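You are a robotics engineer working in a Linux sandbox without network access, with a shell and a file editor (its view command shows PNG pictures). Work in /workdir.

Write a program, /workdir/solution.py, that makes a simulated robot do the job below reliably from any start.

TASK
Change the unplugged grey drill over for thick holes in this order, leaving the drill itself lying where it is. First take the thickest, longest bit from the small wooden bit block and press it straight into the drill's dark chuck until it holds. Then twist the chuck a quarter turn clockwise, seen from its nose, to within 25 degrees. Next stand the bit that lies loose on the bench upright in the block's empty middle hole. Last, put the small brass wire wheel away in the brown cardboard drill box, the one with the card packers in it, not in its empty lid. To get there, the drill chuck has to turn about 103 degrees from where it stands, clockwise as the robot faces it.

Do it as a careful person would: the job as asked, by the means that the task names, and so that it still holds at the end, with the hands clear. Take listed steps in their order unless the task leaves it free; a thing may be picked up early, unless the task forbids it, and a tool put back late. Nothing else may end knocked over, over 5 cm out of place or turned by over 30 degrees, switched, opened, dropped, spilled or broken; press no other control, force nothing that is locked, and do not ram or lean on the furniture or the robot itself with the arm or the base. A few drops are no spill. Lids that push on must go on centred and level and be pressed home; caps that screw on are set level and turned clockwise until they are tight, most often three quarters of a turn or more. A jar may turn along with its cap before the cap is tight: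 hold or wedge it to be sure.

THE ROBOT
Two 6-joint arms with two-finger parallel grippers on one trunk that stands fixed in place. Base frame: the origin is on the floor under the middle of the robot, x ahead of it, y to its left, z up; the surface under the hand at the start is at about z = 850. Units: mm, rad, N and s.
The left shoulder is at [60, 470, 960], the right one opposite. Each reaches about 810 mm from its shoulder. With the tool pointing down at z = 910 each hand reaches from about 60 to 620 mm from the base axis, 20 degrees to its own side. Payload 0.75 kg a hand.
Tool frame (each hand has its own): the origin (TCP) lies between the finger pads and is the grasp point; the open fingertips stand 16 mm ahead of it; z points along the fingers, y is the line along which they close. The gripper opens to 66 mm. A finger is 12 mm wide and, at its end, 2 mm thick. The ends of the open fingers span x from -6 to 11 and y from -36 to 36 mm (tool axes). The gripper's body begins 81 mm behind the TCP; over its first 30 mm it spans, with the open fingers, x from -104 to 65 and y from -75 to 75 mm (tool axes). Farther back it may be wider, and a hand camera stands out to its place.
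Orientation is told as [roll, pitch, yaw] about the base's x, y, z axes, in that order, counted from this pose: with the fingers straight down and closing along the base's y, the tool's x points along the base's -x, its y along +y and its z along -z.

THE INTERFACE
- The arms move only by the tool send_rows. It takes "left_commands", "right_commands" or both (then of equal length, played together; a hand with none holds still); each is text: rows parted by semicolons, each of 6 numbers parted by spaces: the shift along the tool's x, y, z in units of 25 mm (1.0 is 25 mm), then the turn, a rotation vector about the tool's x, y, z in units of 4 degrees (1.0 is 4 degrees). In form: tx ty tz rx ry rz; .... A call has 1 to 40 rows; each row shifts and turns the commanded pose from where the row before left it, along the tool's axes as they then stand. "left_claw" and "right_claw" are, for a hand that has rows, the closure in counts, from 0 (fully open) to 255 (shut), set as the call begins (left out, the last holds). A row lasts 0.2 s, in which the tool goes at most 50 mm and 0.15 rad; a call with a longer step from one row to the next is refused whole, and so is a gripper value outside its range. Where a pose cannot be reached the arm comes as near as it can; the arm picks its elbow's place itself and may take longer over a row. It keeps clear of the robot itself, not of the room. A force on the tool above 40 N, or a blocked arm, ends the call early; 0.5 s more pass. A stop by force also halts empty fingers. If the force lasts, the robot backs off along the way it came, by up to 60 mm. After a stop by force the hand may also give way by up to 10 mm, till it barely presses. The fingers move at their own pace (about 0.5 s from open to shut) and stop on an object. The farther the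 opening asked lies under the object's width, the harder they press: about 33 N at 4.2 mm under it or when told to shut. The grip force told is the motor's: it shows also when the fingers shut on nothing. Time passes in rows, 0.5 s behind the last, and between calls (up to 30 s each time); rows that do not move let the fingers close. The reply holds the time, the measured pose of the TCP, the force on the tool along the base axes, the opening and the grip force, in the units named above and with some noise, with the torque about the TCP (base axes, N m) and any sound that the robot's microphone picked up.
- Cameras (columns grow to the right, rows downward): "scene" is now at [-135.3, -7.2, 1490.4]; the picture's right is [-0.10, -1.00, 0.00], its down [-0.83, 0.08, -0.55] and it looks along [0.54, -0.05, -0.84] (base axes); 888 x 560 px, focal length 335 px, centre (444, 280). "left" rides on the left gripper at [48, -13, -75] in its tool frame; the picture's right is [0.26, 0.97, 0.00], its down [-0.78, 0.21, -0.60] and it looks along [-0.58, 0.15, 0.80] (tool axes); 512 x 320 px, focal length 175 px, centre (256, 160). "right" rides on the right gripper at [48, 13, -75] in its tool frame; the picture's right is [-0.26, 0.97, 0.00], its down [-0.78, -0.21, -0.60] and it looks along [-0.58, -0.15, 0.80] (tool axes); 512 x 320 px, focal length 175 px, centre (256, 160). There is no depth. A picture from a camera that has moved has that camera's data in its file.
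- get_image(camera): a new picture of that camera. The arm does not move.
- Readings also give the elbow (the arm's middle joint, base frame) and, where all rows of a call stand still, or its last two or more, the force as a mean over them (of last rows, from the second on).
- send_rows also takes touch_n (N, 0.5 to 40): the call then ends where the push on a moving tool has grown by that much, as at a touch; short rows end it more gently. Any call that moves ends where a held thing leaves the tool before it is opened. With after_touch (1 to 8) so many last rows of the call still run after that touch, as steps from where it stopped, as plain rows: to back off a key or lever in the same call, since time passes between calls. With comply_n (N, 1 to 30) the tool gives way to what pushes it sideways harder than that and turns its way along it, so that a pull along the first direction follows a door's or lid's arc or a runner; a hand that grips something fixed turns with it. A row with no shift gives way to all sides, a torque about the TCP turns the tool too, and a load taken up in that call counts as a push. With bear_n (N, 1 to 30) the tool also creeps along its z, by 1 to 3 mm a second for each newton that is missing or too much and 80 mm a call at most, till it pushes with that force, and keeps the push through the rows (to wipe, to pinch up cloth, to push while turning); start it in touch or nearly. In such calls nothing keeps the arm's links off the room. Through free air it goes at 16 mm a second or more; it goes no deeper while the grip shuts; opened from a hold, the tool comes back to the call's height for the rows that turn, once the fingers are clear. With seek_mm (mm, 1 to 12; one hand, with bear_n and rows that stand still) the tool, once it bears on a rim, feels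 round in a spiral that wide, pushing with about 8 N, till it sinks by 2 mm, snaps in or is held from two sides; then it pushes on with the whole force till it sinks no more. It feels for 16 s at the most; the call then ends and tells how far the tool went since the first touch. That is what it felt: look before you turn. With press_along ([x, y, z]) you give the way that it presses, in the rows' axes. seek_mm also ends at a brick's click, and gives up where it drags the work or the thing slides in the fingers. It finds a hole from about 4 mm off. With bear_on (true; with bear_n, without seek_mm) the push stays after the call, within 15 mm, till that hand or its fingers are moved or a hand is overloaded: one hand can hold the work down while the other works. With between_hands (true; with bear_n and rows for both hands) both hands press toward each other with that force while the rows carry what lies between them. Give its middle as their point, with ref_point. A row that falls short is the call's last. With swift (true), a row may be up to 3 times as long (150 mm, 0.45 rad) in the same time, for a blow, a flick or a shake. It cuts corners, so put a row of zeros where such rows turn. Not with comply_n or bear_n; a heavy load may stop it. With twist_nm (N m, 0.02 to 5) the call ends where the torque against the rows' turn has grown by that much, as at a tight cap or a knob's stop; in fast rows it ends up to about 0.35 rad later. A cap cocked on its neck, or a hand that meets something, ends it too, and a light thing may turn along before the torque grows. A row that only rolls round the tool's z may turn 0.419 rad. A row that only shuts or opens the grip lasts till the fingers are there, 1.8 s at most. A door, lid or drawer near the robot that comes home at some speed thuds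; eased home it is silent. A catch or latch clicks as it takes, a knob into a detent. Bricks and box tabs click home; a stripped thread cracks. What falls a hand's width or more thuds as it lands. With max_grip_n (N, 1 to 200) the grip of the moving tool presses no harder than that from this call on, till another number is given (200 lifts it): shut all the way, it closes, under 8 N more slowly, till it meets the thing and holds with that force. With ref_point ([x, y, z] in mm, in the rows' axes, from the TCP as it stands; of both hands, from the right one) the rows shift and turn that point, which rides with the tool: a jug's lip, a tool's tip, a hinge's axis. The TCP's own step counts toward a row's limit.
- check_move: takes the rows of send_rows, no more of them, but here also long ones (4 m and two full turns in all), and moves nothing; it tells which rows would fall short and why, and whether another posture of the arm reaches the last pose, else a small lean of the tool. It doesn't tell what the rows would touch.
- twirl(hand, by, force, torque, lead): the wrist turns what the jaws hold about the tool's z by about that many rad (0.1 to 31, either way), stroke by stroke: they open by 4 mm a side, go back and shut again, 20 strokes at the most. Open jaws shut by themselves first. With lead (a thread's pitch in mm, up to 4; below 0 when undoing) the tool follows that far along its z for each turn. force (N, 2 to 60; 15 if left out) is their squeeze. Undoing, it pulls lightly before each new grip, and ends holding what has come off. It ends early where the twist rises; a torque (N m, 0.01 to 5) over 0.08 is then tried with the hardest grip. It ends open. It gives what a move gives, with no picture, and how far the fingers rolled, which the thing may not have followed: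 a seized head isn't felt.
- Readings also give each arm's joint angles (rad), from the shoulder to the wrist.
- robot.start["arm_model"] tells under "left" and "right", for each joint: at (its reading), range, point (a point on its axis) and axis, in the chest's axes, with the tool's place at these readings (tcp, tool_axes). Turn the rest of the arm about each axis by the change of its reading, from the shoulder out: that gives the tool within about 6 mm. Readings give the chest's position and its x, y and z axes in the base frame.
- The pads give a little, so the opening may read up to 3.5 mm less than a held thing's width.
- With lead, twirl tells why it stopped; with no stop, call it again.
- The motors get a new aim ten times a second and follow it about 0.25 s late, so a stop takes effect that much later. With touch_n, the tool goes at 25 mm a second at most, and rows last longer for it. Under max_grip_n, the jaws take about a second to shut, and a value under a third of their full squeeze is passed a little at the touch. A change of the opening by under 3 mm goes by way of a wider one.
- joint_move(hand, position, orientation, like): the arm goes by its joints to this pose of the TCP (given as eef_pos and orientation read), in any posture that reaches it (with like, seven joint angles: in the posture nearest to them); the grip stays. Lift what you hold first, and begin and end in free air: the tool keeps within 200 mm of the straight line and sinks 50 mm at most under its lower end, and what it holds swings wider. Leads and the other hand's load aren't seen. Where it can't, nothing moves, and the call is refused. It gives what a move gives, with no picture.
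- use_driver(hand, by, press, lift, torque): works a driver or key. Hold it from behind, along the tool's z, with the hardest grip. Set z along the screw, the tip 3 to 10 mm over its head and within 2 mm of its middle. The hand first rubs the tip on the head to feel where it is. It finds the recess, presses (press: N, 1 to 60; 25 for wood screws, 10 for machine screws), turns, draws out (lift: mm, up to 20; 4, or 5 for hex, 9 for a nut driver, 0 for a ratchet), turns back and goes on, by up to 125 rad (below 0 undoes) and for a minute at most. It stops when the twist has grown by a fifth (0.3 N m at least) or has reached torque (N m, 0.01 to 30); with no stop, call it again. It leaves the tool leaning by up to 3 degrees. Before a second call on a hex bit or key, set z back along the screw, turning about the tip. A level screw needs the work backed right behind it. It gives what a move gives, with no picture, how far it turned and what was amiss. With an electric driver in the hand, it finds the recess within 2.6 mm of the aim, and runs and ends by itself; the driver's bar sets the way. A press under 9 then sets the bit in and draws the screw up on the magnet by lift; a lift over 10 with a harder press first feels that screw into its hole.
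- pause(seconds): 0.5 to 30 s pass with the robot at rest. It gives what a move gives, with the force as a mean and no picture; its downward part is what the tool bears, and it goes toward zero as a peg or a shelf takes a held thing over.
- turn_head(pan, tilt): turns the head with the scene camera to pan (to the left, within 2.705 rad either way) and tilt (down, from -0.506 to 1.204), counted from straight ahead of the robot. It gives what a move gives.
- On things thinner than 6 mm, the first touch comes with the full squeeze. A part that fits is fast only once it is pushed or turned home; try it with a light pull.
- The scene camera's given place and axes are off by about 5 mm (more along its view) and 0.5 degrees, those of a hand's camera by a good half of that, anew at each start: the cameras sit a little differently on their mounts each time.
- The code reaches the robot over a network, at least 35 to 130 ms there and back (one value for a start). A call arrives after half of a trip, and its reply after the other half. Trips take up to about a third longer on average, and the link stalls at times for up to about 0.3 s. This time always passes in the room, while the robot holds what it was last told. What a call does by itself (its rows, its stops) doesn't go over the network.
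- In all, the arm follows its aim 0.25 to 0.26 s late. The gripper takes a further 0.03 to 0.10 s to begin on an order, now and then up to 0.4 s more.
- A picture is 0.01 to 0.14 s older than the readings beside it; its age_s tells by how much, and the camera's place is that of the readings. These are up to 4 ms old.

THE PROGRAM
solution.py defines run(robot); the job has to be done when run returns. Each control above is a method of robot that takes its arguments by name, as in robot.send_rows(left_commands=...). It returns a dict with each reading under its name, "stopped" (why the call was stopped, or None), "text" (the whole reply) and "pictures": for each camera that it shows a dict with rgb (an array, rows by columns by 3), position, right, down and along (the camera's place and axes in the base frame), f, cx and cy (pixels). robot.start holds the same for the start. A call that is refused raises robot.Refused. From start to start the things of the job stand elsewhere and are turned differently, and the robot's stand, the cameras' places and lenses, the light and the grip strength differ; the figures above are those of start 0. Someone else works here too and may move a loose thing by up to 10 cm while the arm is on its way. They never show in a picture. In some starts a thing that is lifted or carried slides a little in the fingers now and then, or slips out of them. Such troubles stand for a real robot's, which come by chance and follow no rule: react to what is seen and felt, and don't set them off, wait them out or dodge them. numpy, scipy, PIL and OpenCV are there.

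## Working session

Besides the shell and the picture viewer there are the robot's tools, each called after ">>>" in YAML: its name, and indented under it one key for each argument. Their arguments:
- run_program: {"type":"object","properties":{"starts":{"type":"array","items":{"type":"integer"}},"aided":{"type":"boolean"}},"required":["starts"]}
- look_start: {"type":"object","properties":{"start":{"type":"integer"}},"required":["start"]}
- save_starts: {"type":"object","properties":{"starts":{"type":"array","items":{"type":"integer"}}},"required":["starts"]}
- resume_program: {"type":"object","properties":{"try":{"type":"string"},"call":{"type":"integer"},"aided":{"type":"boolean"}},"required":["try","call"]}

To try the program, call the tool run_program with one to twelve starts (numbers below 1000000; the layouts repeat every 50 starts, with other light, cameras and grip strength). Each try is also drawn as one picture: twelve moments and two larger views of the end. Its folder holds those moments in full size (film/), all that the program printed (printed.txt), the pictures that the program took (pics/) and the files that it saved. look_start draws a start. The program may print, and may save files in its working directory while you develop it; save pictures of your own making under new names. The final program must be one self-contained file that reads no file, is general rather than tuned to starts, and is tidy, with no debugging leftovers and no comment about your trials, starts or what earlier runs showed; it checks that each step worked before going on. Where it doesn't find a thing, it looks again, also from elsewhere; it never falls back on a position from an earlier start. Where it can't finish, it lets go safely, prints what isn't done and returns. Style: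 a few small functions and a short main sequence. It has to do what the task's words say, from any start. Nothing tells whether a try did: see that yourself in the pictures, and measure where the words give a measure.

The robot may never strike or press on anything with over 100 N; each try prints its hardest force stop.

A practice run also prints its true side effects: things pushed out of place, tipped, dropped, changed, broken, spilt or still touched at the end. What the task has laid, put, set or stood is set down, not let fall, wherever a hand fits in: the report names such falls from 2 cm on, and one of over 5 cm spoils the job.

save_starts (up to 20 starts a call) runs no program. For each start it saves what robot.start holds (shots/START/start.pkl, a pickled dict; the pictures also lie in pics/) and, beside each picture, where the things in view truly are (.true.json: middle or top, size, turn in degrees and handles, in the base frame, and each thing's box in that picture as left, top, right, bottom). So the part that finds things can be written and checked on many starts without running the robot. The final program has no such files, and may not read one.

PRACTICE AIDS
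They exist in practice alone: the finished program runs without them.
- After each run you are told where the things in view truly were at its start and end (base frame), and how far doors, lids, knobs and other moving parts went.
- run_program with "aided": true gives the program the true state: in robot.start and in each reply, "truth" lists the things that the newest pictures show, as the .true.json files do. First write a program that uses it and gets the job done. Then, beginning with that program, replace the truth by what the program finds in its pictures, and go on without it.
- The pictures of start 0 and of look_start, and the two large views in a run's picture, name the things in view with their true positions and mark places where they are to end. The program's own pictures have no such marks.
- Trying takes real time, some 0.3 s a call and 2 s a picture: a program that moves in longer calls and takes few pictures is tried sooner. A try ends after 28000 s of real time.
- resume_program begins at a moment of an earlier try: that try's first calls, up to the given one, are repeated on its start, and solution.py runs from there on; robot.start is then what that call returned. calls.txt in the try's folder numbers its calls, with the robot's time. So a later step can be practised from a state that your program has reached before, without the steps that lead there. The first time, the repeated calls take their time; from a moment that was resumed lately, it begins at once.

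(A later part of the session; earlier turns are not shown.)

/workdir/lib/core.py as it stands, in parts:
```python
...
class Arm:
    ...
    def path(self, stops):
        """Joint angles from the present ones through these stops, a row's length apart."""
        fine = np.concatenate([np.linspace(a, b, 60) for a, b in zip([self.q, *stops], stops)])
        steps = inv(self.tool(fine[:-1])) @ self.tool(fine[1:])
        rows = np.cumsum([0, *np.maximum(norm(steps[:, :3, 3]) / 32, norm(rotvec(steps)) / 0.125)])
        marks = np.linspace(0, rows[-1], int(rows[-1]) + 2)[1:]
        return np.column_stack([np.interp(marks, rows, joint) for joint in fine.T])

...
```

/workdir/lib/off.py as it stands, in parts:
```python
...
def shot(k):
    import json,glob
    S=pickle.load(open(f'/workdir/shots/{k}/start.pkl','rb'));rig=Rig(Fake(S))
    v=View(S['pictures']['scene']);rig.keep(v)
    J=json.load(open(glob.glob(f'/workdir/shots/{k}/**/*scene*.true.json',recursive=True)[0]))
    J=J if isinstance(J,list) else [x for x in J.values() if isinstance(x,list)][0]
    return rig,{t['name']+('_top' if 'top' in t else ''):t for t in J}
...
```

```bash
cd /workdir; cat src/50_job.py src/90_main.py; cat lib/devtrace.py; cat tools/build.sh
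```

```text
# --------------------------------------------------------------------- job

PADS = np.array([2.7, 0, 4])  # the middle of the finger pads
FINGERTIPS = np.array([0.8, 0, 13])
HOLE_DEPTH, CHUCK_DEPTH = 22, 13
TWIST = 99 * DEG


def bit_hold(point, slant, reach):
    """A bit through this point of the tool, its shank slanted from the fingers toward the camera."""
    shank = turn(Y, slant * DEG) @ Z
    return pose(axes_from(shank, -Z), point + reach * shank)


def take(room, arm, part, views, holds, opening):
    """Picks up a part by the best of these holds, each a cost and the part's pose in the tool frame."""
    options = []
    for cost, hold in holds:
        goal = room.places[part] @ inv(hold)
        options.append((cost, arm, [ahead(goal, -APPROACH), ahead(goal, -20), goal, shifted(goal, 40 * Z)], hold))
    _, way, hold = room.choose(options, opening, but=part)
    arm.grip(opening)
    room.travel(arm, way[0])
    if not room.confirm(part, [*views, room.look(arm)], (0.5, 0.5, 0.5, 0.01, 0.01, 0)):
        raise Trouble(f"the {part.name} is no longer where it was")
    goal = room.places[part] @ inv(hold)
    arm.move(ahead(goal, -6))
    arm.settle(goal, FINGERTIPS)
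    if arm.grip(0) < 2:
        raise Trouble(f"the fingers missed the {part.name}")
    arm.held, arm.hold = part, pose(axes_from(hold[:3, 2], -Z), hold[:3, 3])
    del room.places[part]
    arm.move(shifted(arm.tool(), 40 * Z), 5)


def take_lying_bit(room, part):
    views = room.locate(part, room.right, 170)
    room.places[part] = right_way_round(part, room.places[part], views)
    holds = [(slant / 8, bit_hold(FINGERTIPS, slant, reach)) for slant, reach in ((50, 56), (50, 50), (60, 50), (70, 45))]
    take(room, room.right, part, views, holds, 22)


def take_thick_bit(room):
    """Takes the thick bit from whichever end of the block it stands in, or else from the bench."""
    views = room.locate(BLOCK, room.right, 230, 3)
    stands = []
    for block in room.places[BLOCK], ahead(room.places[BLOCK], 0, np.pi):
        guess = ahead(block @ shifted(REVERSED, 42 * X), HOLE_DEPTH)
        place = fit(THICK_BIT, guess, views, (0.3, 0.3, 0.3, 0.02, 0.02, 0))
        stands.append((clearness(THICK_BIT, place, views), block, place))
    score, block, place = max(stands, key=lambda stand: stand[0])
    if score < room.CLEAR:
        return take_lying_bit(room, THICK_BIT)
    room.places.update({BLOCK: block, THICK_BIT: place})
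    room.map_cord()
    holds = [(0, ahead(bit_hold(PADS, 50, 55), 0, spin * DEG)) for spin in range(0, 360, 10)]
    take(room, room.right, THICK_BIT, views, holds, 24)


def side_look(room, count=1):
    """Looks at the end of the bit in the right hand with the left hand, from where the right cannot."""
    arm = room.right
    shank, eye = ahead(arm.tool() @ arm.hold, -10), (arm.tool() @ arm.eye())[:3, 3]
    axis, point = shank[:3, 2], shank[:3, 3]
    sight = axes_from(axis, eye - point)[:, 0]
    return room.inspect(room.left, point, 130, count, 2 * [sight, -sight, axis, -axis], (25, 40, 55))


def gauge(room):
    """Measures with both hands' cameras just how the bit sits in the right hand."""
    arm = room.right
    arm.relax()
    views = [room.look(arm), *side_look(room, 2)]
    riding = [view.riding(arm) for view in views]
    for spread in (5, 2, 8, 0.04, 0.1, 0), (1, 1, 2, 0.02, 0.02, 0):
        arm.hold = fit(arm.held, arm.hold, riding, spread)
    if clearness(arm.held, arm.hold, riding) < room.CLEAR:
        raise Trouble(f"the {arm.held.name} is not to be made out in the hand")
    return views


def check_hold(arm, view):
    """Raises if the hand's own camera shows that the bit has slid since it was gauged."""
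    view = view.riding(arm)
    now = fit(arm.held, arm.hold, [view], (0.3, 1, 4, 0.02, 0.01, 0))
    if norm(view.project(now[:3, 3]) - view.project(arm.hold[:3, 3])) > 3:
        raise Trouble(f"the {arm.held.name} has slid in the fingers")


def chuck_grip(drill, roll, lean, camera):
    """The fingers across the chuck, rolled clockwise from above, the camera behind (1) or before it (-1)."""
    axes = turn(Z, roll * DEG) @ turn(Y, lean * DEG) @ axes_from(-X, camera * Z)
    return drill @ pose(axes, 28 * Z - axes @ PADS)


def seize_chuck(room, arm, goal):
    arm.grip(50)
    room.travel(arm, ahead(goal, -APPROACH))
    arm.move(ahead(goal, -3))
    arm.settle(goal, PADS, 1.2, 4)
    if not 28 < arm.grip(0) < 36:
        raise Trouble("the fingers missed the chuck")


def press_home(room, roll):
    """Presses the bit in till it snaps, the left camera watching that the drill stays; then tries it with a pull."""
    arm, tip, chuck = room.right, room.right.hold[:3, 3], room.places[DRILL]

    def push(advance, force):
        depth = apply(inv(chuck) @ arm.tool(), tip)[2]
        arm.press(ahead(chuck, depth + advance, roll) @ inv(arm.hold), tip, force * chuck[:3, 2])
        return apply(inv(chuck) @ arm.tool(), tip)[2]

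    room.sounds, depth, force, slid = "", 0, 0, 0
    while "snap" not in room.sounds and force < (22 if depth > 5 else 7) and slid < 5 and depth < CHUCK_DEPTH + 12:
        before, depth = depth, push(2, force)
        force += 2 if depth < before + 0.7 else 0.2
        room.confirm(DRILL, [room.look(room.left)], (0.2, 1.5, 1.5, 0.01, 0.003, 0))
        slid = (inv(chuck) @ room.places[DRILL])[2, 3]
    push(0, 0)
    pulled = min(push(0, -3), push(0, -3)) - slid
    arm.relax()
    if pulled < CHUCK_DEPTH - (6 if "snap" in room.sounds else 0):
        arm.move(shifted(arm.tool(), -25 * chuck[:3, 2]), 3)
        raise Trouble("the thick bit did not go home in the chuck")


def chuck_thick_bit(room):
    """press the thick bit into the chuck"""
    arm = room.right
    if arm.held is not THICK_BIT:
        take_thick_bit(room)
    views = room.locate(DRILL, room.left, 240, 1)
    room.park(room.left)

    def before_chuck(distance, roll):
        return ahead(room.places[DRILL], -distance, roll) @ inv(arm.hold)

    _, way, roll = room.choose([((roll - 0.5) ** 2, arm, [before_chuck(d, roll) for d in (25, 10, -CHUCK_DEPTH)], roll)
                                for roll in np.arange(0, 50, 5) * DEG])
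    room.travel(arm, shifted(way[0], 20 * Z))
    if not room.confirm(DRILL, views + gauge(room), (1, 2, 2, 0.01, 0.01, 0)):
        raise Trouble("the drill is no longer where it was")
    arm.move(before_chuck(12, roll))
    arm.settle(before_chuck(8, roll), arm.hold[:3, 3], 1.5)
    arm.relax()
    close = [*side_look(room), room.look(arm)]
    check_hold(arm, close[1])
    room.places[DRILL] = fit(NOSE, room.places[DRILL], close)
    if clearness(NOSE, room.places[DRILL], close) < room.CLEAR:
        raise Trouble("the drill is no longer where it was")
    arm.hold = fit(THICK_BIT, arm.hold, [view.riding(arm) for view in close], (0.7, 0.7, 1, 0.01, 0.01, 0))
    arm.settle(before_chuck(1, roll), arm.hold[:3, 3], 0.6, 12)
    press_home(room, roll)
    room.park(room.left)
    arm.let_go(24)
    look_at_chuck(room)


def look_at_chuck(room):
    """Finds the drill anew, and makes sure that the thick bit sticks in it."""
    views = room.inspect(room.right, apply(room.places[DRILL], -15 * Z), 170)
    if not room.confirm(DRILL, views, (1, 5, 5, 0.04, 0.01, 0)):
        views = room.locate(DRILL, room.right, 230)
    room.places[THICK_BIT] = ahead(room.places[DRILL], CHUCK_DEPTH)
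    if not room.confirm(THICK_BIT, views, (0.5, 0.5, 2, 0.015, 0.015, 0)):
        del room.places[THICK_BIT]
        raise Trouble("the thick bit is not in the chuck")
    return views


def twist_chuck(room):
    """twist the chuck a quarter turn"""
    arm = room.right
    for _ in range(8):
        rest, drill = (TWIST - room.twisted) / DEG, room.places[DRILL]
        if rest < 5:
            return look_at_chuck(room)
        options = []
        for strokes, first, lean, camera in product(range(1, max(round(rest / 25), 1) + 1), range(-55, 40, 10), (5, 20), (1, -1)):
            if first + rest / strokes < 60:
                grips = [chuck_grip(drill, roll, lean, camera) for roll in np.linspace(first, first + rest / strokes, 3)]
                options.append((2 * strokes + abs(2 * first + rest / strokes) / 100, arm,
                                [ahead(grips[0], -APPROACH), *grips, ahead(grips[-1], -APPROACH)], rest / strokes * DEG))
        _, way, angle = room.choose(options, 50)
        seize_chuck(room, arm, way[1])
        start = arm.tool()
        arc = np.array([about(drill[:3, 3], turn(drill[:3, 2], part)) @ start for part in span(0, angle, 0.05)[1:]])
        try:
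            arm.follow(arm.joints(arc))
            arm.settle(arc[-1], PADS, 1.5, 2)
        finally:
            room.twisted += rotvec(arm.tool() @ inv(start)) @ drill[:3, 2]
        arm.let_go(50)
        room.confirm(DRILL, [room.look(arm)], (0.3, 3, 3, 0.02, 0.003, 0))
    raise Trouble("the chuck does not turn")


def at_hole(room, way, depth, forward, lean):
    """The tool pose for the bit leaning to a corner of the middle hole, by the lowest point of its end."""
    corner, spin = way
    lowest = ahead(room.places[BLOCK], 0, corner) @ pose(turn(Y, lean * DEG), (forward, 0, -depth))
    return ahead(lowest @ shifted(REVERSED, -LOOSE_BIT.radius * X), 0, spin) @ inv(room.right.hold)


def sink_into_hole(room, way):
    """Dips the edge of the leaning bit into the hole and draws it to the corner, which centres it."""
    arm, tip = room.right, room.right.hold[:3, 3]
    for start in 1, 3, -1.5:
        arm.settle(at_hole(room, way, -6, start, 20), tip, 1.5)
        view = room.look(arm)
        check_hold(arm, view)
        if not room.confirm(BLOCK, [view], (1.5, 1.5, 0.1, 0.001, 0.001, 0.02)):
            raise Trouble("the block is no longer where it was")
        arm.settle(at_hole(room, way, -2, start, 20), tip, 0.6, 10)
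        for depth, forward in (2.5, start), (3, 3), (3.5, 5), (5, 7):
            arm.settle(at_hole(room, way, depth, forward, 20), tip, 1, 2)
        if arm.gap(at_hole(room, way, 3, 7, 20), tip)[2] > 0:
            return
    raise Trouble("the loose bit does not find the hole")


def stand_loose_bit(room):
    """stand the loose bit in the block's middle hole"""
    arm = room.right
    if arm.held is not LOOSE_BIT:
        take_lying_bit(room, LOOSE_BIT)
    shown = [(z / 50, arm, [ahead(pose(LYING, (room.front + x, y, BENCH + z)), 0, 30 * DEG) @ inv(arm.hold)])
             for x, y, z in product((120, 160), (-200, -140, -80), (50, 90, 130))]
    room.travel(arm, room.choose(shown)[1][0])
    gauge(room)
    room.park(room.left)
    room.locate(BLOCK, arm, 230)
    options = []
    for way in product(np.arange(45, 360, 90) * DEG, np.arange(0, 360, 15) * DEG):
        tools = [at_hole(room, way, *stop) for stop in ((-35, 0, 20), (4, 6, 20), (HOLE_DEPTH - 3, 7, 0))]
        options.append((0, arm, [*tools, ahead(tools[-1], -APPROACH)], way))
    _, tools, way = room.choose(options, 20)
    room.travel(arm, tools[0])
    arm.move(at_hole(room, way, -9, 1, 20))
    sink_into_hole(room, way)
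    for depth in 9, HOLE_DEPTH - 3:
        arm.move(at_hole(room, way, depth, 7, 0), 6)
    arm.settle(at_hole(room, way, HOLE_DEPTH - 3, 7, 0), arm.hold[:3, 3], 2, 3)
    arm.let_go(20)
    room.places[LOOSE_BIT] = ahead(room.places[BLOCK] @ REVERSED, HOLE_DEPTH)
    views = room.locate(BLOCK, arm, 230)
    room.places[LOOSE_BIT] = ahead(room.places[BLOCK] @ REVERSED, HOLE_DEPTH)
    if not room.confirm(LOOSE_BIT, views, (0.3, 0.3, 2, 0.03, 0.03, 0)):
        del room.places[LOOSE_BIT]
        raise Trouble("the loose bit does not stand in the block")


def box_wheel(room):
    """put the wire wheel in the drill box"""
    arm = room.left
    if arm.held is not WHEEL:
        holds = [(abs(slant - 35) / 25, pose(turn(Y, slant * DEG), PADS) @ ahead(REVERSED, 0, spin * DEG))
                 for slant in (-60, -45, -30, -15, 15, 30, 45, 60) for spin in range(0, 360, 20)]
        take(room, arm, WHEEL, room.locate(WHEEL, arm), holds, 66)
    room.locate(BOX, arm, 280, 1)
    box = room.places[BOX]
    near = np.sign(-box[0, 0])
    options = []
    for x, yaw, (tilt, cost) in product((20, 40), range(0, 360, 15), ((60, 0), (45, 1), (1, 4))):
        axes = axes_from(heading(yaw * DEG, (90 - tilt) * DEG), Z)
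        spot = apply(box, (near * x, 0, -71 - (WHEEL.points @ axes[2]).min()))
        goal = pose(axes, spot) @ inv(arm.hold)
        options.append((cost, arm, [shifted(goal, 100 * Z), shifted(goal, 50 * Z), goal, ahead(goal, -APPROACH)], spot))
    _, way, spot = room.choose(options, 66)
    room.travel(arm, way[0])
    arm.move(shifted(way[2], 6 * Z))
    arm.settle(shifted(way[2], -Z), PADS, 1, 3)
    arm.let_go(66)
    room.places[WHEEL] = way[2] @ arm.hold
    views = room.inspect(arm, spot, 200, elevations=(65, 80))
    if not room.confirm(WHEEL, views, (4, 8, 4, 0.2, 0.1, 0)):
        room.locate(WHEEL, arm)
    if (np.abs(apply(inv(box), room.places[WHEEL][:3, 3])) > (100, 120, 74)).any():
        raise Trouble("the wire wheel is not in the box")


def back_off(room):
    """Frees both hands from whatever they touch; what a hand carries, it keeps."""
    for arm in room.arms:
        try:
            arm.relax()
            if arm.held and arm.width > 2:
                arm.move(shifted(arm.tool(), 40 * Z))
            else:
                arm.let_go(min(arm.width + 20, 66))
        except Trouble as trouble:
            print(f"While backing off: {trouble}")


def attempt(step, room, times=5):
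    for _ in range(times):
        try:
            step(room)
            return True
        except Trouble as trouble:
            print(f"Trying to {step.__doc__}: {trouble}")
            back_off(room)
    return False


def run(robot):
    room = Room(robot)
    views = room.survey()
    for part in DRILL, BLOCK, LOOSE_BIT, WHEEL, BOX:
        room.search(part, views)
    room.map_cord()
    steps = [chuck_thick_bit, twist_chuck, stand_loose_bit, box_wheel]
    while steps and attempt(steps[0], room):
        steps.pop(0)
    for arm in room.arms:
        room.park(arm)
    print("Not done: " + "; ".join(step.__doc__ for step in steps) if steps else "The job is done.")
"""Dev only: wraps the program with a watchdog, a trace and a log."""
from rec import *
import signal,faulthandler,functools,os
def install(G):
    S={}
    def say(*a): print('[%4d %5.0f cpu%4.0f v%d]'%(len(S['rec'].log),S['rec'].t,time.process_time(),len(S['rec'].rig.views)),*a)
    G['say']=say
    def wrap(owner,name,after):
        get=owner.get if isinstance(owner,dict) else lambda n:getattr(owner,n,None)
        f=get(name)
        if f is None:return
        @functools.wraps(f)
        def g(*a,**k):
            n=len(S['rec'].log);r=f(*a,**k)
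            try: after(r,n,*a,**k)
            except Exception as e: print('trace error',name,repr(e))
            return r
        owner.__setitem__(name,g) if isinstance(owner,dict) else setattr(owner,name,g)
    Room,Arm=G['Room'],G['Arm'];A=np.array
    init=Room.__init__
    def init2(s,r): init(s,r);S['rec'].rig=s
    Room.__init__=init2
    S['fits']=[]
    def vid(v): return [i for i,w in enumerate(S['rec'].rig.views) if w.rgb is v.rgb][0]
    NAME={'thick bit':('thick drill bit',-53),'loose bit':('medium drill bit',-47),'drill':('drill chuck nose',7),'chuck':('drill chuck nose',7),'bit block':('drill bit block',-15),'wire wheel':('wire wheel',-20),'drill box':('cardboard drill box',-37)}
    def tr(n):
        t=S['rec'].truth.get(n)
        return '' if not t else '%s %s %s %s'%(n.split()[0],A(t['centre'],int),t.get('yaw',t.get('now')),t.get('tilt',''))
    def f_fit(r,n,part,guess,views,spread=None):
        ids=[vid(v) for v in views];riding=views[0] is not S['rec'].rig.views[ids[0]]
        S['fits'].append(dict(part=part.name,guess=guess,ids=ids,poses=[v.pose for v in views],spread=spread,result=r,truth=dict(S['rec'].truth),by=sys._getframe(2).f_code.co_name,call=n))
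        nm,z=NAME.get(part.name,('',0));t=S['rec'].truth.get(nm);p=S['rec'].rig.right.tool()@r if riding else r
        say('fit#%d'%(len(S['fits'])-1),part.name,r[:3,3].round(1),'d',G['apply'](np.linalg.inv(guess),r[:3,3]).round(1),'c %.2f'%G['clearness'](part,r,views),
            A([G['clearness'](part,r,[v]) for v in views[-4:]]),'err',(G['apply'](p,[0,0,z])-t['centre']).round(1) if t else '')
    wrap(G,'fit',f_fit)
    def f_choose(r,n,room,options,opening=None,but=None):
        who=sys._getframe(2).f_code.co_name;arm=r[0]
        c=room.clearances(arm.hand(opening or arm.width)+arm.load(),r[1],room.obstacles(arm,but)).min(1)
        if who!='inspect' or c.min()<20: say('choose',who,arm.name,'clear',np.minimum(c,99).astype(int),'q',arm.joints(r[1][-1]),[x for x in r[2:] if np.ndim(x)==0])
    wrap(Room,'choose',f_choose)
    follow=Arm.follow
    def follow2(arm,path,*a,**k):
        room=S['rec'].rig
        if sys._getframe(1).f_code.co_name=='travel':
            c=room.clearances(arm.hand(arm.width)+arm.load(),arm.tool(path),room.obstacles(arm)).min(0)
            if c.min()<14: say('travel',arm.name,'clear',np.minimum(c,99).astype(int))
        return follow(arm,path,*a,**k)
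    Arm.follow=follow2
    wrap(Arm,'settle',lambda r,n,arm,goal,point=np.zeros(3),*a,**k:say('settle',arm.name,len(S['rec'].log)-n,arm.gap(goal,point).round(1),tr('drill bit block') if arm.held else ''))
    wrap(Arm,'press',lambda r,n,arm,goal,point,force:say('press',arm.name,force.round(0),'at',G['apply'](arm.tool(),point).round(1),'gap',arm.gap(goal,point).round(1),'F',S['rec'].last[arm.name+'_force'],tr('thick drill bit') if arm.name=='right' else tr('drill chuck')))
    wrap(Arm,'grip',lambda r,n,arm,o,*a:o==0 and say('grip',arm.name,r))
    wrap(Arm,'let_go',lambda r,n,arm,*a:say('let go',arm.name,tr('drill chuck'),'twisted %.1f'%np.degrees(S['rec'].rig.twisted)))
    for st in ('chuck_thick_bit','twist_chuck','stand_loose_bit','box_wheel'):
        wrap(G,st,lambda r,n,room,st=st:say('DONE',st,*[tr(x) for x in('thick drill bit','drill chuck','medium drill bit','drill bit block','wire wheel')]))
    real=G['run']
    def run(robot):
        out=sys.stdout;sys.stdout=open('out.txt','w',buffering=1)
        def late(*a): raise KeyboardInterrupt('watchdog')
        limit=G.get('LIMIT',3000)
        faulthandler.dump_traceback_later(limit+90,exit=True,file=sys.stdout)
        try: signal.signal(signal.SIGALRM,late);signal.alarm(limit)
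        except ValueError: print('no alarm')
        rec=S['rec']=Rec(robot);t0=time.time()
        try: G.get('main',real)(rec)
        except BaseException: print("\n".join(l for l in traceback.format_exc().split("\n") if "^^" not in l))
        signal.alarm(0);faulthandler.cancel_dump_traceback_later()
        say('END real %.0f s'%(time.time()-t0))
        dump(rec,rec.rig,dict(fits=S['fits'],cord=rec.rig.cord,places={p.name:v for p,v in rec.rig.places.items()}))
    return run
#!/bin/bash
# build.sh [exp/x.py] : program (+ experiment) + tracing;  build.sh final : program alone
cd /workdir; cat src/[0-9]*.py > lib/core.py
if [ "$1" = final ]; then cp lib/core.py solution.py; else cat lib/core.py $1 exp/trace.py > solution.py; fi; python3 -m py_compile solution.py
```

```bash
cd /workdir; cat lib/off.py lib/rec.py lib/ed.py; cat tools/o.sh; cat tools/mock.py; cat tools/hole.py; nproc
```

```text
"""Dev only: load logs offline."""
import sys,pickle;sys.path.insert(0,'/workdir/lib')
from core import *
np.set_printoptions(precision=2,suppress=True,linewidth=200)
class Fake:
    def __init__(s,start): s.start=start
def load(run):
    import glob
    D=pickle.load(open(glob.glob(f'/workdir/runs/{run}/log.pkl')[0],'rb'))
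    rig=Room(Fake(D['start']))
    H=[]
    for n,k,r in D['log']:
        if 'left_eef_pos' in r: rig.left.note(r);rig.right.note(r)
        if n=='get_image':H.append({a:(a.q,a.width) for a in (rig.left,rig.right)})
    for d,h in zip(D['views'],H):
        T=d['told'];v=View(dict(rgb=d['rgb'],f=d['f'],cx=d['lens'][0,2]+.5,cy=d['lens'][1,2]+.5,position=T[:3,3],right=T[:3,0],down=T[:3,1],along=T[:3,2]),getattr(rig,d['arm']) if d['arm'] else None)
        v.tag=d['tag'];v.hands=dict(zip((rig.left,rig.right),d['hands'])) if run>='020' else h;v.matches=d['matches'];rig.views.append(v)
        if d.get('width') is not None: v.width=d['width']
        if rig.reference is None and v.arm is None: rig.reference=v
    rig.errors=D['errors'];rig.assume(rig.errors)
    return rig,D
def crop(v,c,r,size=600,gamma=1,draw=()):
    u=v.project(c) if len(c)==3 else np.array(c,float)
    if len(c)==3: r=r*v.f/max(20,(np.array(c)-v.place)@v.pose[:3,2])
    s=size/(2*r);M=np.array([[s,0,size/2-s*u[0]],[0,s,size/2-s*u[1]]])
    im=cv2.warpAffine(v.rgb,M,(size,size),flags=cv2.INTER_CUBIC)
    im=np.ascontiguousarray((255*(im/255.)**gamma).astype(np.uint8)[...,::-1])
    for pts,col in draw:
        pts=np.asarray(pts)
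        if not len(pts):continue
        for p in (v.project(pts.reshape(-1,3)) if pts.shape[-1]==3 else pts):
            cv2.circle(im,tuple(int(a*16) for a in np.clip(M@[*p,1],-1e5,1e5)),20,col,-1,cv2.LINE_AA,4)
    return im
def sheet(ims,cols,out='view/a.png',labels=None):
    ims=[np.ascontiguousarray(i) for i in ims]
    for i,l in zip(ims,labels or []):cv2.putText(i,str(l),(4,18),0,.55,(0,255,255),1)
    while len(ims)%cols:ims.append(ims[0]*0)
    cv2.imwrite('/workdir/'+out,np.vstack([np.hstack(ims[i:i+cols]) for i in range(0,len(ims),cols)]))
def rect(v,o,ex,ey,xr,yr,s,gamma=.55,grid=10):
    xs=np.arange(xr[0],xr[1],1/s);ys=np.arange(yr[0],yr[1],1/s)
    P=np.array(o)+xs[None,:,None]*ex+ys[:,None,None]*ey
    uv=v.project(P).astype(np.float32)
    im=cv2.remap(v.rgb,uv[...,0],uv[...,1],cv2.INTER_CUBIC)
    im=np.ascontiguousarray((255*(im/255.)**gamma).astype(np.uint8)[...,::-1]);g=im.copy()
    if grid:
      for x in range(int(np.ceil(xr[0]/grid))*grid,xr[1],grid):cv2.line(g,(int((x-xr[0])*s),0),(int((x-xr[0])*s),9999),(0,255,0) if x else (0,0,255))
      for y in range(int(np.ceil(yr[0]/grid))*grid,yr[1],grid):cv2.line(g,(0,int((y-yr[0])*s)),(9999,int((y-yr[0])*s)),(0,255,0) if y else (0,0,255))
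    return cv2.addWeighted(im,.6,g,.4,0)

def shot(k):
    import json,glob
    S=pickle.load(open(f'/workdir/shots/{k}/start.pkl','rb'));rig=Rig(Fake(S))
    v=View(S['pictures']['scene']);rig.keep(v)
    J=json.load(open(glob.glob(f'/workdir/shots/{k}/**/*scene*.true.json',recursive=True)[0]))
    J=J if isinstance(J,list) else [x for x in J.values() if isinstance(x,list)][0]
    return rig,{t['name']+('_top' if 'top' in t else ''):t for t in J}
def show(m,lo,hi):
    return cv2.applyColorMap(np.uint8(np.clip((m-lo)/(hi-lo),0,1)*255).T[::-1,::-1].copy(),cv2.COLORMAP_VIRIDIS)
"""Dev only: records every call and the views."""
import pickle,time,sys,traceback,numpy as np
np.set_printoptions(precision=2,suppress=True,linewidth=200)
class Rec:
    def __init__(s,robot):
        s._r=robot;s.start=robot.start;s.Refused=robot.Refused;s.log=[];s.truth={};s.t=0;s._note(robot.start);s.rig=None;s.states=[];s.truth0=None
    def _note(s,r):
        for t in r.get('truth') or []: s.truth[t['name']+('_top' if 'top' in t else '')]=t
        s.t=r.get('time',s.t)
    def __getattr__(s,n):
        def f(**k):
            if s.rig: s.states.append((len(s.log),[(a.q.copy(),a.aim.copy(),a.width) for a in (s.rig.left,s.rig.right)],len(s.rig.views),s.rig.errors.copy()))
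            try: r=getattr(s._r,n)(**k)
            except s.Refused as e: print('   [refused %s: %s]'%(n,e));raise
            s._note(r);s.last=r
            s.log.append((n,k,{a:b for a,b in r.items() if a!='pictures'}))
            if r.get('stopped'):print('   [call %d %s stopped: %s]'%(len(s.log),n,r['stopped']))
            for a in r:
                if 'sound' in a or 'heard' in a: print('   [call %d %s: %s]'%(len(s.log),a,r[a]))
            return r
        return f
def dump(rec,rig,extra=None):
    V=[dict(rgb=v.rgb,pose=v.pose,told=v.told,f=v.f,lens=v.lens,q=v.q,arm=v.arm.name if v.arm else None,tag=getattr(v,'tag',None),matches=v.matches,width=getattr(v,'width',None),hands=list(v.hands.values())) for v in rig.views] if rig else []
    pickle.dump(dict(start=rec.start,log=rec.log,views=V,errors=rig.errors if rig else None,truth=rec.truth,truth0=rec.truth0,extra=extra,states=rec.states),open('log.pkl','wb'))
def sub(f,a,b):
    f='/workdir/'+f;s=open(f).read(); assert s.count(a)==1,(f,a,s.count(a)); open(f,'w').write(s.replace(a,b))
def between(f,a,z,b):
    f='/workdir/'+f;s=open(f).read(); assert s.count(a)==1,(f,a,s.count(a)); i=s.index(a); j=s.index(z,i+1) if z else len(s); open(f,'w').write(s[:i]+b+s[j:])
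#!/bin/bash
# o.sh RUN [from to] : compact trace
sed -e 's/np.float64//g' -e 's/^\[ *\([0-9]*\) *\([0-9]*\) cpu *[0-9]* v[0-9]*\]/\1/' -e 's/  */ /g' -e 's/\[ /[/g' -e 's/ \]/]/g' -e 's/\( 99\)\{4,\}/ ../' /workdir/runs/$1/out.txt | awk -v a=${2:-0} -v b=${3:-9999} '{if($1+0>0)n=$1+0; if(n>=a&&n<=b)print}' | cut -c1-150
"""mock.py RUN : dry-run solution.py on a kinematic mock; survey from the recorded run, later vision stubbed"""
import sys,os,pickle,glob,numpy as np,importlib.util
from scipy.spatial.transform import Rotation as Ro
sys.path.insert(0,'/workdir/lib');import off,devtrace
rig0,D=off.load(sys.argv[1]);FD=np.diag([-1.,1,-1])
class M:
    class Refused(Exception):pass
    start=D['start']
    def __init__(s):
        s.T={};s.w={};s.t=0;s.n=0
        for h in('left','right'):
            T=np.eye(4);T[:3,3]=s.start[h+'_eef_pos'];T[:3,:3]=Ro.from_euler('xyz',s.start[h+'_orientation']).as_matrix()@FD;s.T[h]=T;s.w[h]=66
        s.q={h:getattr(rig0,h).read_joints(T) for h,T in s.T.items()}
    def real(s,h):
        a=getattr(rig0,h);aim=a.read_joints(s.T[h]);s.q[h]=np.clip(s.q[h],aim-a.lag(aim,np.ones(6)),aim-a.lag(aim,-np.ones(6)));return a.read_chain(s.q[h])[2]
    def r(s):
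        s.t+=.6;r=dict(time=s.t,stopped=None,text='')
        for h in s.T:
            T=s.real(h);r.update({h+'_eef_pos':T[:3,3],h+'_orientation':Ro.from_matrix(T[:3,:3]@FD).as_euler('xyz'),h+'_width':s.w[h],h+'_force':[0,0,0],h+'_grip_force':0,h+'_joint angles':[0]*7})
        return r
    def send_rows(s,**k):
        stack=[f.name for f in __import__('traceback').extract_stack()]
        for h in s.T:
            if h+'_commands' in k:
                rows=[np.array(x.split(),float) for x in k[h+'_commands'].split(';')];assert len(rows)<=40
                for x in rows:
                    if np.linalg.norm(x[:3])*25>50 or np.linalg.norm(x[3:])*np.radians(4)>.15: raise s.Refused('long row')
                for x in rows:
                    S=np.eye(4);S[:3,3]=x[:3]*25;S[:3,:3]=Ro.from_rotvec(x[3:]*np.radians(4)).as_matrix();s.T[h]=s.T[h]@S;s.t+=.2;s.real(h)
            if h+'_claw' in k: s.w[h]=max(32 if 'seize_chuck' in stack else 47 if 'box_wheel' in stack else 5,66*(1-k[h+'_claw']/255))
        s.n+='press_home' in stack
        return dict(s.r(),**({'heard':'snap'} if s.n==9 else {}))
    def joint_move(s,hand,position,orientation,**k):
        s.T[hand][:3,3]=position;s.T[hand][:3,:3]=Ro.from_euler('xyz',orientation).as_matrix()@FD;return s.r()
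    def pause(s,**k):return s.r()
    turn_head=pause
    def get_image(s,camera):
        v=[v for v in D['views'] if (v['arm'] or 'scene')==camera][0]
        T=v['told'] if camera=='scene' else s.real(camera)@getattr(rig0,camera).mount
        return dict(stopped=None,pictures={camera:dict(rgb=v['rgb'],f=v['f'],cx=v['lens'][0,2]+.5,cy=v['lens'][1,2]+.5,position=T[:3,3],right=T[:3,0],down=T[:3,1],along=T[:3,2])})
os.makedirs('/tmp/mock',exist_ok=True);os.chdir('/tmp/mock')
G={'__name__':'solution'};exec(compile(open('/workdir/solution.py').read().split('# ======================= dev')[0],'/workdir/solution.py','exec'),G)
Room=G['Room'];sv=Room.survey;Room.match=lambda *a:False
def survey(s):
    V=rig0.views[:11 if '019'<sys.argv[1]<'020' else 15];m={rig0.left:s.left,rig0.right:s.right,None:None}
    for v in V: v.__class__=G['View'];v.arm=m[v.arm];v.hands={m[a]:b for a,b in v.hands.items()};v.real=True
    s.views+=V;s.reference=V[0];s.errors=rig0.errors;s.assume(s.errors);sv(s);return V
Room.survey=survey
fit,cl,mc=G['fit'],G['clearness'],Room.map_cord
G['fit']=lambda p,g,V,s=None:fit(p,g,V,s) if hasattr(V[-1],'real') else g
G['clearness']=lambda p,g,V:cl(p,g,V) if hasattr(V[-1],'real') else 1/(1+1e-3*np.linalg.norm(g[:3,3]-(D.get('truth0') or D['truth'])['thick drill bit']['centre']))
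G['right_way_round']=lambda p,g,V:g
def map_cord(s):
    V=s.views;s.views=[v for v in V if hasattr(v,'real')];mc(s);s.views=V
Room.map_cord=map_cord
devtrace.install(G)(M())
import sys;sys.path.insert(0,'/workdir/lib')
from off import *
np.set_printoptions(precision=1)
R,D=load(sys.argv[1]);F=D['extra']['fits'];a=R.right;S={s[0]:s for s in D['states']}
for c in range(int(sys.argv[2]),int(sys.argv[3])):
    n,k,r=D['log'][c]
    if n=='get_image':continue
    R.assume(S[c][3]);a.note(r)
    B=[f for f in F if f['call']<=c and f['part']=='bit block'][-1]['result'];H=[f for f in F if f['call']<=c and f['by']=='gauge'][-1]['result']
    p=inv(B)@a.tool()@H;u=unit(-p[:3,2]*[1,1,0]);low=p[:3,3]+3*axes_from(p[:3,2],u)[:,0]
    T={t['name']:t for t in r.get('truth',[])};t=T.get('medium drill bit',{})
    print(c+1,n[:4],'u,v,z',np.array([low@u,low@np.cross(Z,u),low[2]]),'lean %.0f'%np.degrees(np.arccos(-p[2,2])),r['right_force'],r['right_width'],t.get('centre'),t.get('tilt'),t.get('foot_top_z',[0])[0],apply(a.tool()@H,-47*Z))
2
```

```bash
cd /workdir; tools/o.sh 021_start16 | grep -n -A45 "choose stand_loose_bit" | sed -n 1,75p
```

```text
102:246 choose stand_loose_bit right clear [44 47 56 72 55 60 99 99 47] q [1.36 0.36 1.97 -1.43 0.57 -0.55] []
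103-257 fit#52 loose bit [42.7 -0.6 50.2] d [-1.5 -0.6 -0.] c 0.65 [0.61 0.58 0.64] err [-2.3 -0.3 -1.1]
104-257 fit#53 loose bit [42.6 -0.6 50.2] d [-0.1 -0. -0.1] c 0.64 [0.61 0.58 0.63] err [-2.3 -0.2 -1.]
105-264 fit#54 bit block [458.7 -96. 880.4] d [1.6 0.5 0.2] c 0.70 [0.71 0.69] err [-2.2 0.1 0.4]
106:264 choose stand_loose_bit right clear [30 29 72 41 73 99 50 98 2] q [0.49 0.46 1.64 1.01 0.73 -1.65] []
107-267 settle right 1 [0.1 -0.1 0.] drill [461 -96 865] -178.0 0
108-269 fit#55 loose bit [42.7 -0.4 50.5] d [-0.1 0.2 0.2] c 0.44 [0.44] err [-2.1 -0.2 1.4]
109-269 fit#56 bit block [459.4 -95.6 880.4] d [-0.7 -0.4 -0.] c 0.62 [0.62] err [-1.6 0.5 0.4]
110-274 settle right 5 [-0. -0.1 0.6] drill [461 -96 865] -178.0 0
111-276 settle right 2 [-0.1 0. -2.1] drill [461 -95 865] -178.0 0
112-278 settle right 2 [-1. -1. -2.3] drill [461 -95 865] -178.0 0
113-280 settle right 2 [-0.9 -0.3 -1.7] drill [461 -95 865] -178.0 0
114-282 settle right 2 [-2. -0.6 -2.4] drill [461 -95 865] -178.0 0
115-289 settle right 7 [0.2 -0.1 1.4] drill [461 -95 865] -178.0 0
116-291 fit#57 loose bit [41.6 -0.6 49.4] d [0. -0. -1.2] c 0.32 [0.32] err [-2.5 -1.2 2.1]
117-291 fit#58 bit block [459.7 -95.4 880.3] d [-0.3 -0.1 -0.1] c 0.58 [0.58] err [-1.3 -0.3 0.3]
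118-292 settle right 1 [0.2 0.4 -0.] drill [461 -95 865] -178.0 0
119-294 settle right 2 [-0.7 0.6 -0.9] drill [461 -95 865] -178.0 0
120-296 settle right 2 [-0.5 -0.1 -1.4] drill [461 -95 865] -178.0 0
121-298 settle right 2 [-0.9 0. -1.2] drill [461 -95 865] -178.0 0
122-300 settle right 2 [-1.8 -0.1 -1.6] drill [461 -95 865] -178.0 0
123-305 settle right 3 [-5. -3.6 -18.5] drill [462 -93 865] -178.0 0
124-308 let go right drill [379 37 876] -94.5 twisted 98.8
125-314 fit#59 bit block [459.6 -93. 880.3] d [0. -2.5 0.] c 0.70 [0.76 0.61] err [-2.4 0.1 0.3]
126-314 fit#60 loose bit [459.7 -92.9 859.2] d [-0.1 -0.1 -0.9] c 0.01 [0.01 0.01] err [3.6 35.9 32.1]
127-Trying to stand the loose bit in the block's middle hole: the loose bit does not stand in the block
128-318 let go left drill [379 37 876] -94.5 twisted 98.8
129-322 let go right drill [379 37 876] -94.5 twisted 98.8
130-325 fit#61 loose bit [664.9 55.2 853.] d [-0. 1.4 0.6] c 0.39 [0.39] err [250.2 203.4 -21.]
131-325 fit#62 loose bit [580.1 -439.7 853.] d [-0. -0.6 -2.] c 0.45 [0.45] err [165.4 -291.4 -21.]
132-325 fit#63 loose bit [670.3 -403.7 853.] d [0. -0.2 0.4] c 0.42 [0.42] err [168.2 -290.1 -21.]
133-325 fit#64 loose bit [671.5 -509.2 853.1] d [0.1 -1.9 0.] c 0.36 [0.36] err [241.5 -341.4 -20.9]
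134- [call 329 send_rows stopped: stopped in row 29 (right hand): the force on the tool passed its limit at 40 N (the readings are from after the stop); t
135- [call 329 heard: click]
136-Trying to stand the loose bit in the block's middle hole: the right arm was stopped (stopped in row 29 (right hand): the force on the tool passed its 
137-333 let go left drill [379 37 876] -94.5 twisted 98.8
138- [call 337 send_rows stopped: stopped in row 7 (right hand): the force on the tool passed its limit at 40 N (the readings are from after the stop); th
139-While backing off: the right arm was stopped (stopped in row 7 (right hand): the force on the tool passed its limit at 40 N (the readings are from aft
140- [call 338 send_rows stopped: stopped in row 3 (right hand): the force on the tool passed its limit at 40 N (the readings are from after the stop); th
141-Trying to stand the loose bit in the block's middle hole: the right arm was stopped (stopped in row 3 (right hand): the force on the tool passed its l
142-342 let go left drill [379 37 876] -94.5 twisted 98.8
143- [call 346 send_rows stopped: stopped in row 6 (right hand): the force on the tool passed its limit at 40 N (the readings are from after the stop); th
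144-While backing off: the right arm was stopped (stopped in row 6 (right hand): the force on the tool passed its limit at 40 N (the readings are from aft
145-352 fit#65 loose bit [577.8 -434.3 853.2] d [0.2 5.9 -0.] c 0.19 [0.38 -0.04] err [161.6 -282.9 -20.7]
146-355 fit#66 loose bit [574.5 -435.7 853.] d [0. 1.2 1.] c 0.27 [0.4 -0.06] err [153.5 -276.8 -21.]
147-355 fit#67 loose bit [650.4 -375.7 853.1] d [0.1 1.1 4.9] c 0.28 [0.4 -0.03] err [155.9 -275.3 -20.8]
148-355 fit#68 loose bit [628.5 -517.5 853.] d [-0. -0.8 2.] c 0.33 [0.17 0.5] err [213.9 -369.4 -21.]
149-355 fit#69 loose bit [718.1 -479.4 853.] d [0. 1.9 5.8] c 0.35 [0.17 0.49] err [216.9 -367.9 -21.]
150-361 fit#70 loose bit [717.4 -477.2 853.1] d [0. -2.3 0.2] c 0.20 [0.2 0.19] err [217.2 -367.9 -20.9]
151-Trying to stand the loose bit in the block's middle hole: the ends of the loose bit cannot be told apart
```

```bash
cd /workdir; python3 tools/hole.py 021_start16 264 306; python3 - <<'E'
import sys;sys.path.insert(0,'/workdir/lib')
from off import *
R,T=shot(0)
for k,t in T.items(): print(k,{a:b for a,b in t.items() if a not in('name','box')})
E
```

```text
265 send u,v,z [ 0.7  0.1 30.2] lean 20 [16.1, 6.9, -5.0] 5.0 [451.0, -105.0, 955.0] 20 910.0 [ 449.2 -106.7  955.8]
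266 send u,v,z [0.4 1.  8.1] lean 20 [2.1, 2.0, 6.0] 5.0 [451.0, -105.0, 933.0] 20 888.0 [ 450.  -106.9  933.7]
267 join u,v,z [ 1.  -0.2  6. ] lean 20 [2.4, 2.3, 6.6] 5.0 [450.0, -105.0, 931.0] 20 886.0 [ 448.7 -106.5  931.5]
268 paus u,v,z [ 1.3 -0.4  5.5] lean 20 [1.1, 1.2, 6.3] 5.0 [450.0, -105.0, 930.0] 20 885.0 [ 448.4 -106.5  931. ]
270 join u,v,z [1.2 0.3 2.8] lean 20 [2.4, 0.5, 5.2] 5.0 [451.0, -105.0, 928.0] 20 882.0 [ 449.6 -106.6  928.2]
271 join u,v,z [1.  0.5 1.2] lean 20 [-6.8, -7.0, 4.5] 5.0 [451.0, -105.0, 926.0] 20 881.0 [ 450.  -106.6  926.7]
272 join u,v,z [ 1.5 -1.4  1.3] lean 20 [11.1, 7.4, -5.3] 5.0 [450.0, -104.0, 926.0] 20 881.0 [ 448.3 -105.8  926.8]
273 join u,v,z [0.7 0.6 2.6] lean 20 [-0.4, -0.5, -3.5] 5.0 [452.0, -105.0, 928.0] 21 882.0 [ 450.  -106.8  928. ]
274 join u,v,z [ 1.  -0.   1.4] lean 20 [2.5, 1.7, 5.6] 5.0 [451.0, -105.0, 926.0] 20 881.0 [ 449.5 -106.4  926.8]
275 join u,v,z [ 1.3 -0.1 -0.4] lean 20 [-8.0, -5.9, 6.3] 5.0 [451.0, -105.0, 924.0] 20 879.0 [ 449.2 -106.5  925.1]
276 join u,v,z [ 1.   0.1 -0.4] lean 20 [-11.1, -6.5, 7.0] 5.0 [451.0, -105.0, 924.0] 20 879.0 [ 449.6 -106.4  925.1]
277 join u,v,z [ 0.8  0.  -0.5] lean 20 [8.0, 6.0, 2.4] 5.0 [451.0, -105.0, 924.0] 21 879.0 [ 449.6 -106.3  924.9]
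278 join u,v,z [ 1.6  0.  -0.8] lean 20 [9.9, 7.7, 1.0] 5.0 [451.0, -105.0, 924.0] 21 879.0 [ 449.2 -107.   924.7]
279 join u,v,z [ 3.   0.6 -1.3] lean 20 [13.2, 8.8, -4.2] 5.0 [450.0, -107.0, 924.0] 23 879.0 [ 448.4 -108.4  924. ]
280 join u,v,z [ 4.1  0.4 -1.8] lean 20 [10.7, 6.2, 0.4] 5.0 [450.0, -107.0, 923.0] 24 879.0 [ 447.6 -109.2  923.5]
281 join u,v,z [ 4.7  0.8 -2.3] lean 20 [10.3, 5.2, 2.7] 5.0 [449.0, -108.0, 923.0] 25 879.0 [ 447.4 -109.8  923. ]
282 join u,v,z [ 5.2  1.  -2.6] lean 21 [9.4, 5.9, 2.5] 5.0 [449.0, -108.0, 922.0] 25 879.0 [ 447.1 -110.5  922.6]
283 join u,v,z [5.4 1.  0.1] lean 20 [-0.4, -1.8, -10.2] 5.0 [450.0, -108.0, 925.0] 25 881.0 [ 447.7 -110.2  925.6]
284 join u,v,z [ 4.2 -0.8  2.4] lean 20 [4.1, 0.1, -8.5] 5.0 [449.0, -106.0, 928.0] 25 884.0 [ 447.2 -108.3  927.9]
285 join u,v,z [ 4.  -0.7  3. ] lean 20 [-0.1, 0.6, -8.9] 5.0 [449.0, -106.0, 928.0] 25 884.0 [ 447.4 -108.3  928.4]
286 join u,v,z [ 3.9 -0.7  3.2] lean 20 [-1.2, 0.1, -8.7] 5.0 [449.0, -106.0, 929.0] 25 885.0 [ 447.2 -108.2  928.7]
287 join u,v,z [ 3.7 -0.7  3.7] lean 20 [1.1, 0.2, -7.8] 5.0 [450.0, -106.0, 929.0] 25 885.0 [ 447.4 -108.1  929.1]
288 join u,v,z [ 3.2 -0.4  4.1] lean 20 [1.2, 0.7, -8.5] 5.0 [450.0, -106.0, 929.0] 25 886.0 [ 447.9 -108.   929.6]
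289 join u,v,z [ 3.  -0.2  4.6] lean 20 [0.5, 1.2, -7.9] 5.0 [450.0, -106.0, 930.0] 25 886.0 [ 448.1 -108.   930. ]
290 paus u,v,z [ 2.9 -0.3  5.2] lean 20 [1.7, 1.7, -7.6] 5.0 [450.0, -106.0, 930.0] 25 886.0 [ 448.1 -107.9  930.6]
292 join u,v,z [3.5 0.1 2. ] lean 20 [-3.3, -1.0, 4.8] 5.0 [450.0, -106.0, 927.0] 25 883.0 [ 448.3 -108.2  927.4]
293 join u,v,z [ 3.7  0.6 -1.6] lean 20 [-3.2, -4.6, 4.9] 5.0 [450.0, -106.0, 924.0] 25 880.0 [ 448.5 -108.3  923.8]
294 join u,v,z [ 3.   0.9 -1.6] lean 20 [-7.0, -6.7, 5.1] 5.0 [451.0, -106.0, 924.0] 25 880.0 [ 449.1 -108.1  923.8]
295 join u,v,z [ 2.6  0.7 -1.4] lean 20 [-4.0, -4.6, 5.3] 5.0 [451.0, -105.0, 924.0] 25 880.0 [ 449.1 -107.7  924. ]
296 join u,v,z [ 2.6  0.3 -1.6] lean 20 [-0.7, -1.7, 6.5] 5.0 [451.0, -105.0, 924.0] 25 880.0 [ 448.7 -107.4  923.8]
297 join u,v,z [ 3.2  0.5 -1.8] lean 20 [12.8, 8.5, -4.7] 5.0 [450.0, -106.0, 923.0] 26 880.0 [ 448.3 -108.1  923.5]
298 join u,v,z [ 4.4  0.7 -2.4] lean 20 [11.9, 6.8, -1.2] 5.0 [450.0, -106.0, 923.0] 27 880.0 [ 447.5 -109.1  922.9]
299 join u,v,z [ 5.6  0.7 -3. ] lean 20 [9.7, 6.9, -1.0] 5.0 [449.0, -107.0, 923.0] 28 880.0 [ 446.9 -110.   922.3]
300 join u,v,z [ 5.7  1.2 -3.4] lean 20 [6.7, 1.8, 6.5] 5.0 [449.0, -108.0, 922.0] 29 880.0 [ 447.1 -110.4  921.9]
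301 send u,v,z [ 5.1  2.  -0.8] lean 1 [-12.0, -8.8, 8.0] 5.0 [461.0, -96.0, 926.0] 12 880.0 [459.5 -99.3 926.5]
302 send u,v,z [ 1.2  1.9 -0.6] lean 2 [-1.9, -6.1, 17.4] 5.0 [462.0, -94.0, 927.0] 10 880.0 [461.1 -96.8 926.8]
303 join u,v,z [ 1.2  1.7 -0.6] lean 2 [-1.8, -0.8, 15.9] 5.0 [462.0, -94.0, 927.0] 10 880.0 [461.  -96.6 926.7]
304 join u,v,z [ 1.1  1.6 -0.6] lean 2 [1.0, 1.0, 15.8] 5.0 [462.0, -94.0, 927.0] 10 880.0 [461.  -96.5 926.8]
305 join u,v,z [ 1.2  1.5 -0.7] lean 2 [1.1, 0.2, 16.2] 5.0 [462.0, -94.0, 927.0] 10 880.0 [461.  -96.5 926.7]
306 join u,v,z [ 1.8  1.1 -0.7] lean 2 [2.4, 0.4, 0.3] 5.0 [462.0, -94.0, 927.0] 10 880.0 [460.5 -96.6 926.7]
drill chuck nose {'centre': [355.0, -66.0, 874.0], 'size': [25.0, 25.0, 14.0], 'yaw': 92.0, 'tilt': 96, 'foot_top_z': [859.0, 890.0]}
drill chuck {'centre': [374.0, -73.0, 877.0], 'moves': 'turns', 'axis': [-0.93, 0.36, -0.1], 'pivot': [376.0, -74.0, 877.0], 'now': 12.8, 'shut_open': [0.0, 360.0]}
medium drill bit {'centre': [316.0, -280.0, 853.0], 'size': [6.0, 6.0, 94.0], 'yaw': -90.0, 'tilt': 90, 'foot_top_z': [850.0, 856.0]}
bit block slot_top {'top': [476.0, -374.0, 857.0], 'size': [7.0, 7.0], 'yaw': -50.0}
wire wheel {'centre': [391.0, 198.0, 874.0], 'size': [50.0, 50.0, 49.0], 'yaw': 69.0, 'tilt': 0, 'foot_top_z': [850.0, 899.0]}
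cardboard drill box_top {'top': [619.0, 210.0, 853.0], 'size': [236.0, 196.0], 'yaw': -85.0}
thin drill bit {'centre': [449.0, -342.0, 899.0], 'size': [4.0, 4.0, 82.0], 'yaw': -50.0, 'tilt': 0, 'foot_top_z': [858.0, 940.0]}
thick drill bit {'centre': [503.0, -406.0, 911.0], 'size': [8.0, 8.0, 106.0], 'yaw': -50.0, 'tilt': 0, 'foot_top_z': [858.0, 964.0]}
drill bit block {'centre': [476.0, -374.0, 865.0], 'size': [120.0, 40.0, 30.0], 'yaw': -50.0, 'tilt': 0, 'foot_top_z': [850.0, 880.0]}
electric drill {'centre': [485.0, -79.0, 892.0], 'size': [180.0, 138.0, 67.0], 'yaw': -21.0, 'tilt': 9, 'foot_top_z': [841.0, 942.0]}
drill trigger {'centre': [518.0, -78.0, 896.0], 'handles': [[510.0, -75.0, 895.0]], 'moves': 'slides', 'axis': [0.93, -0.36, 0.1], 'now': -0.0, 'shut_open': [0.0, 7.0]}
drill plug {'centre': [567.0, -214.0, 872.0], 'size': [37.0, 50.0, 42.0], 'yaw': -102.0, 'tilt': 11, 'foot_top_z': [845.0, 898.0]}
grey drill cord {'centre': [547.0, -80.0, 911.0], 'corners': [[640.0, -67.0, 869.0], [555.0, -13.0, 920.0], [489.0, -85.0, 1000.0], [542.0, -208.0, 876.0]], 'top_z': 1028.0}
wood chip {'centre': [543.0, -495.0, 852.0], 'size': [27.0, 22.0, 4.0], 'yaw': -120.0, 'tilt': 0, 'foot_top_z': [850.0, 854.0]}
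cardboard drill box {'centre': [619.0, 210.0, 887.0], 'size': [250.0, 210.0, 74.0], 'yaw': -85.0, 'tilt': 0, 'foot_top_z': [850.0, 924.0]}
cartridge fuse {'centre': [384.0, -620.0, 857.0], 'size': [51.0, 15.0, 15.0], 'yaw': -80.0, 'tilt': 5, 'foot_top_z': [849.0, 865.0]}
```

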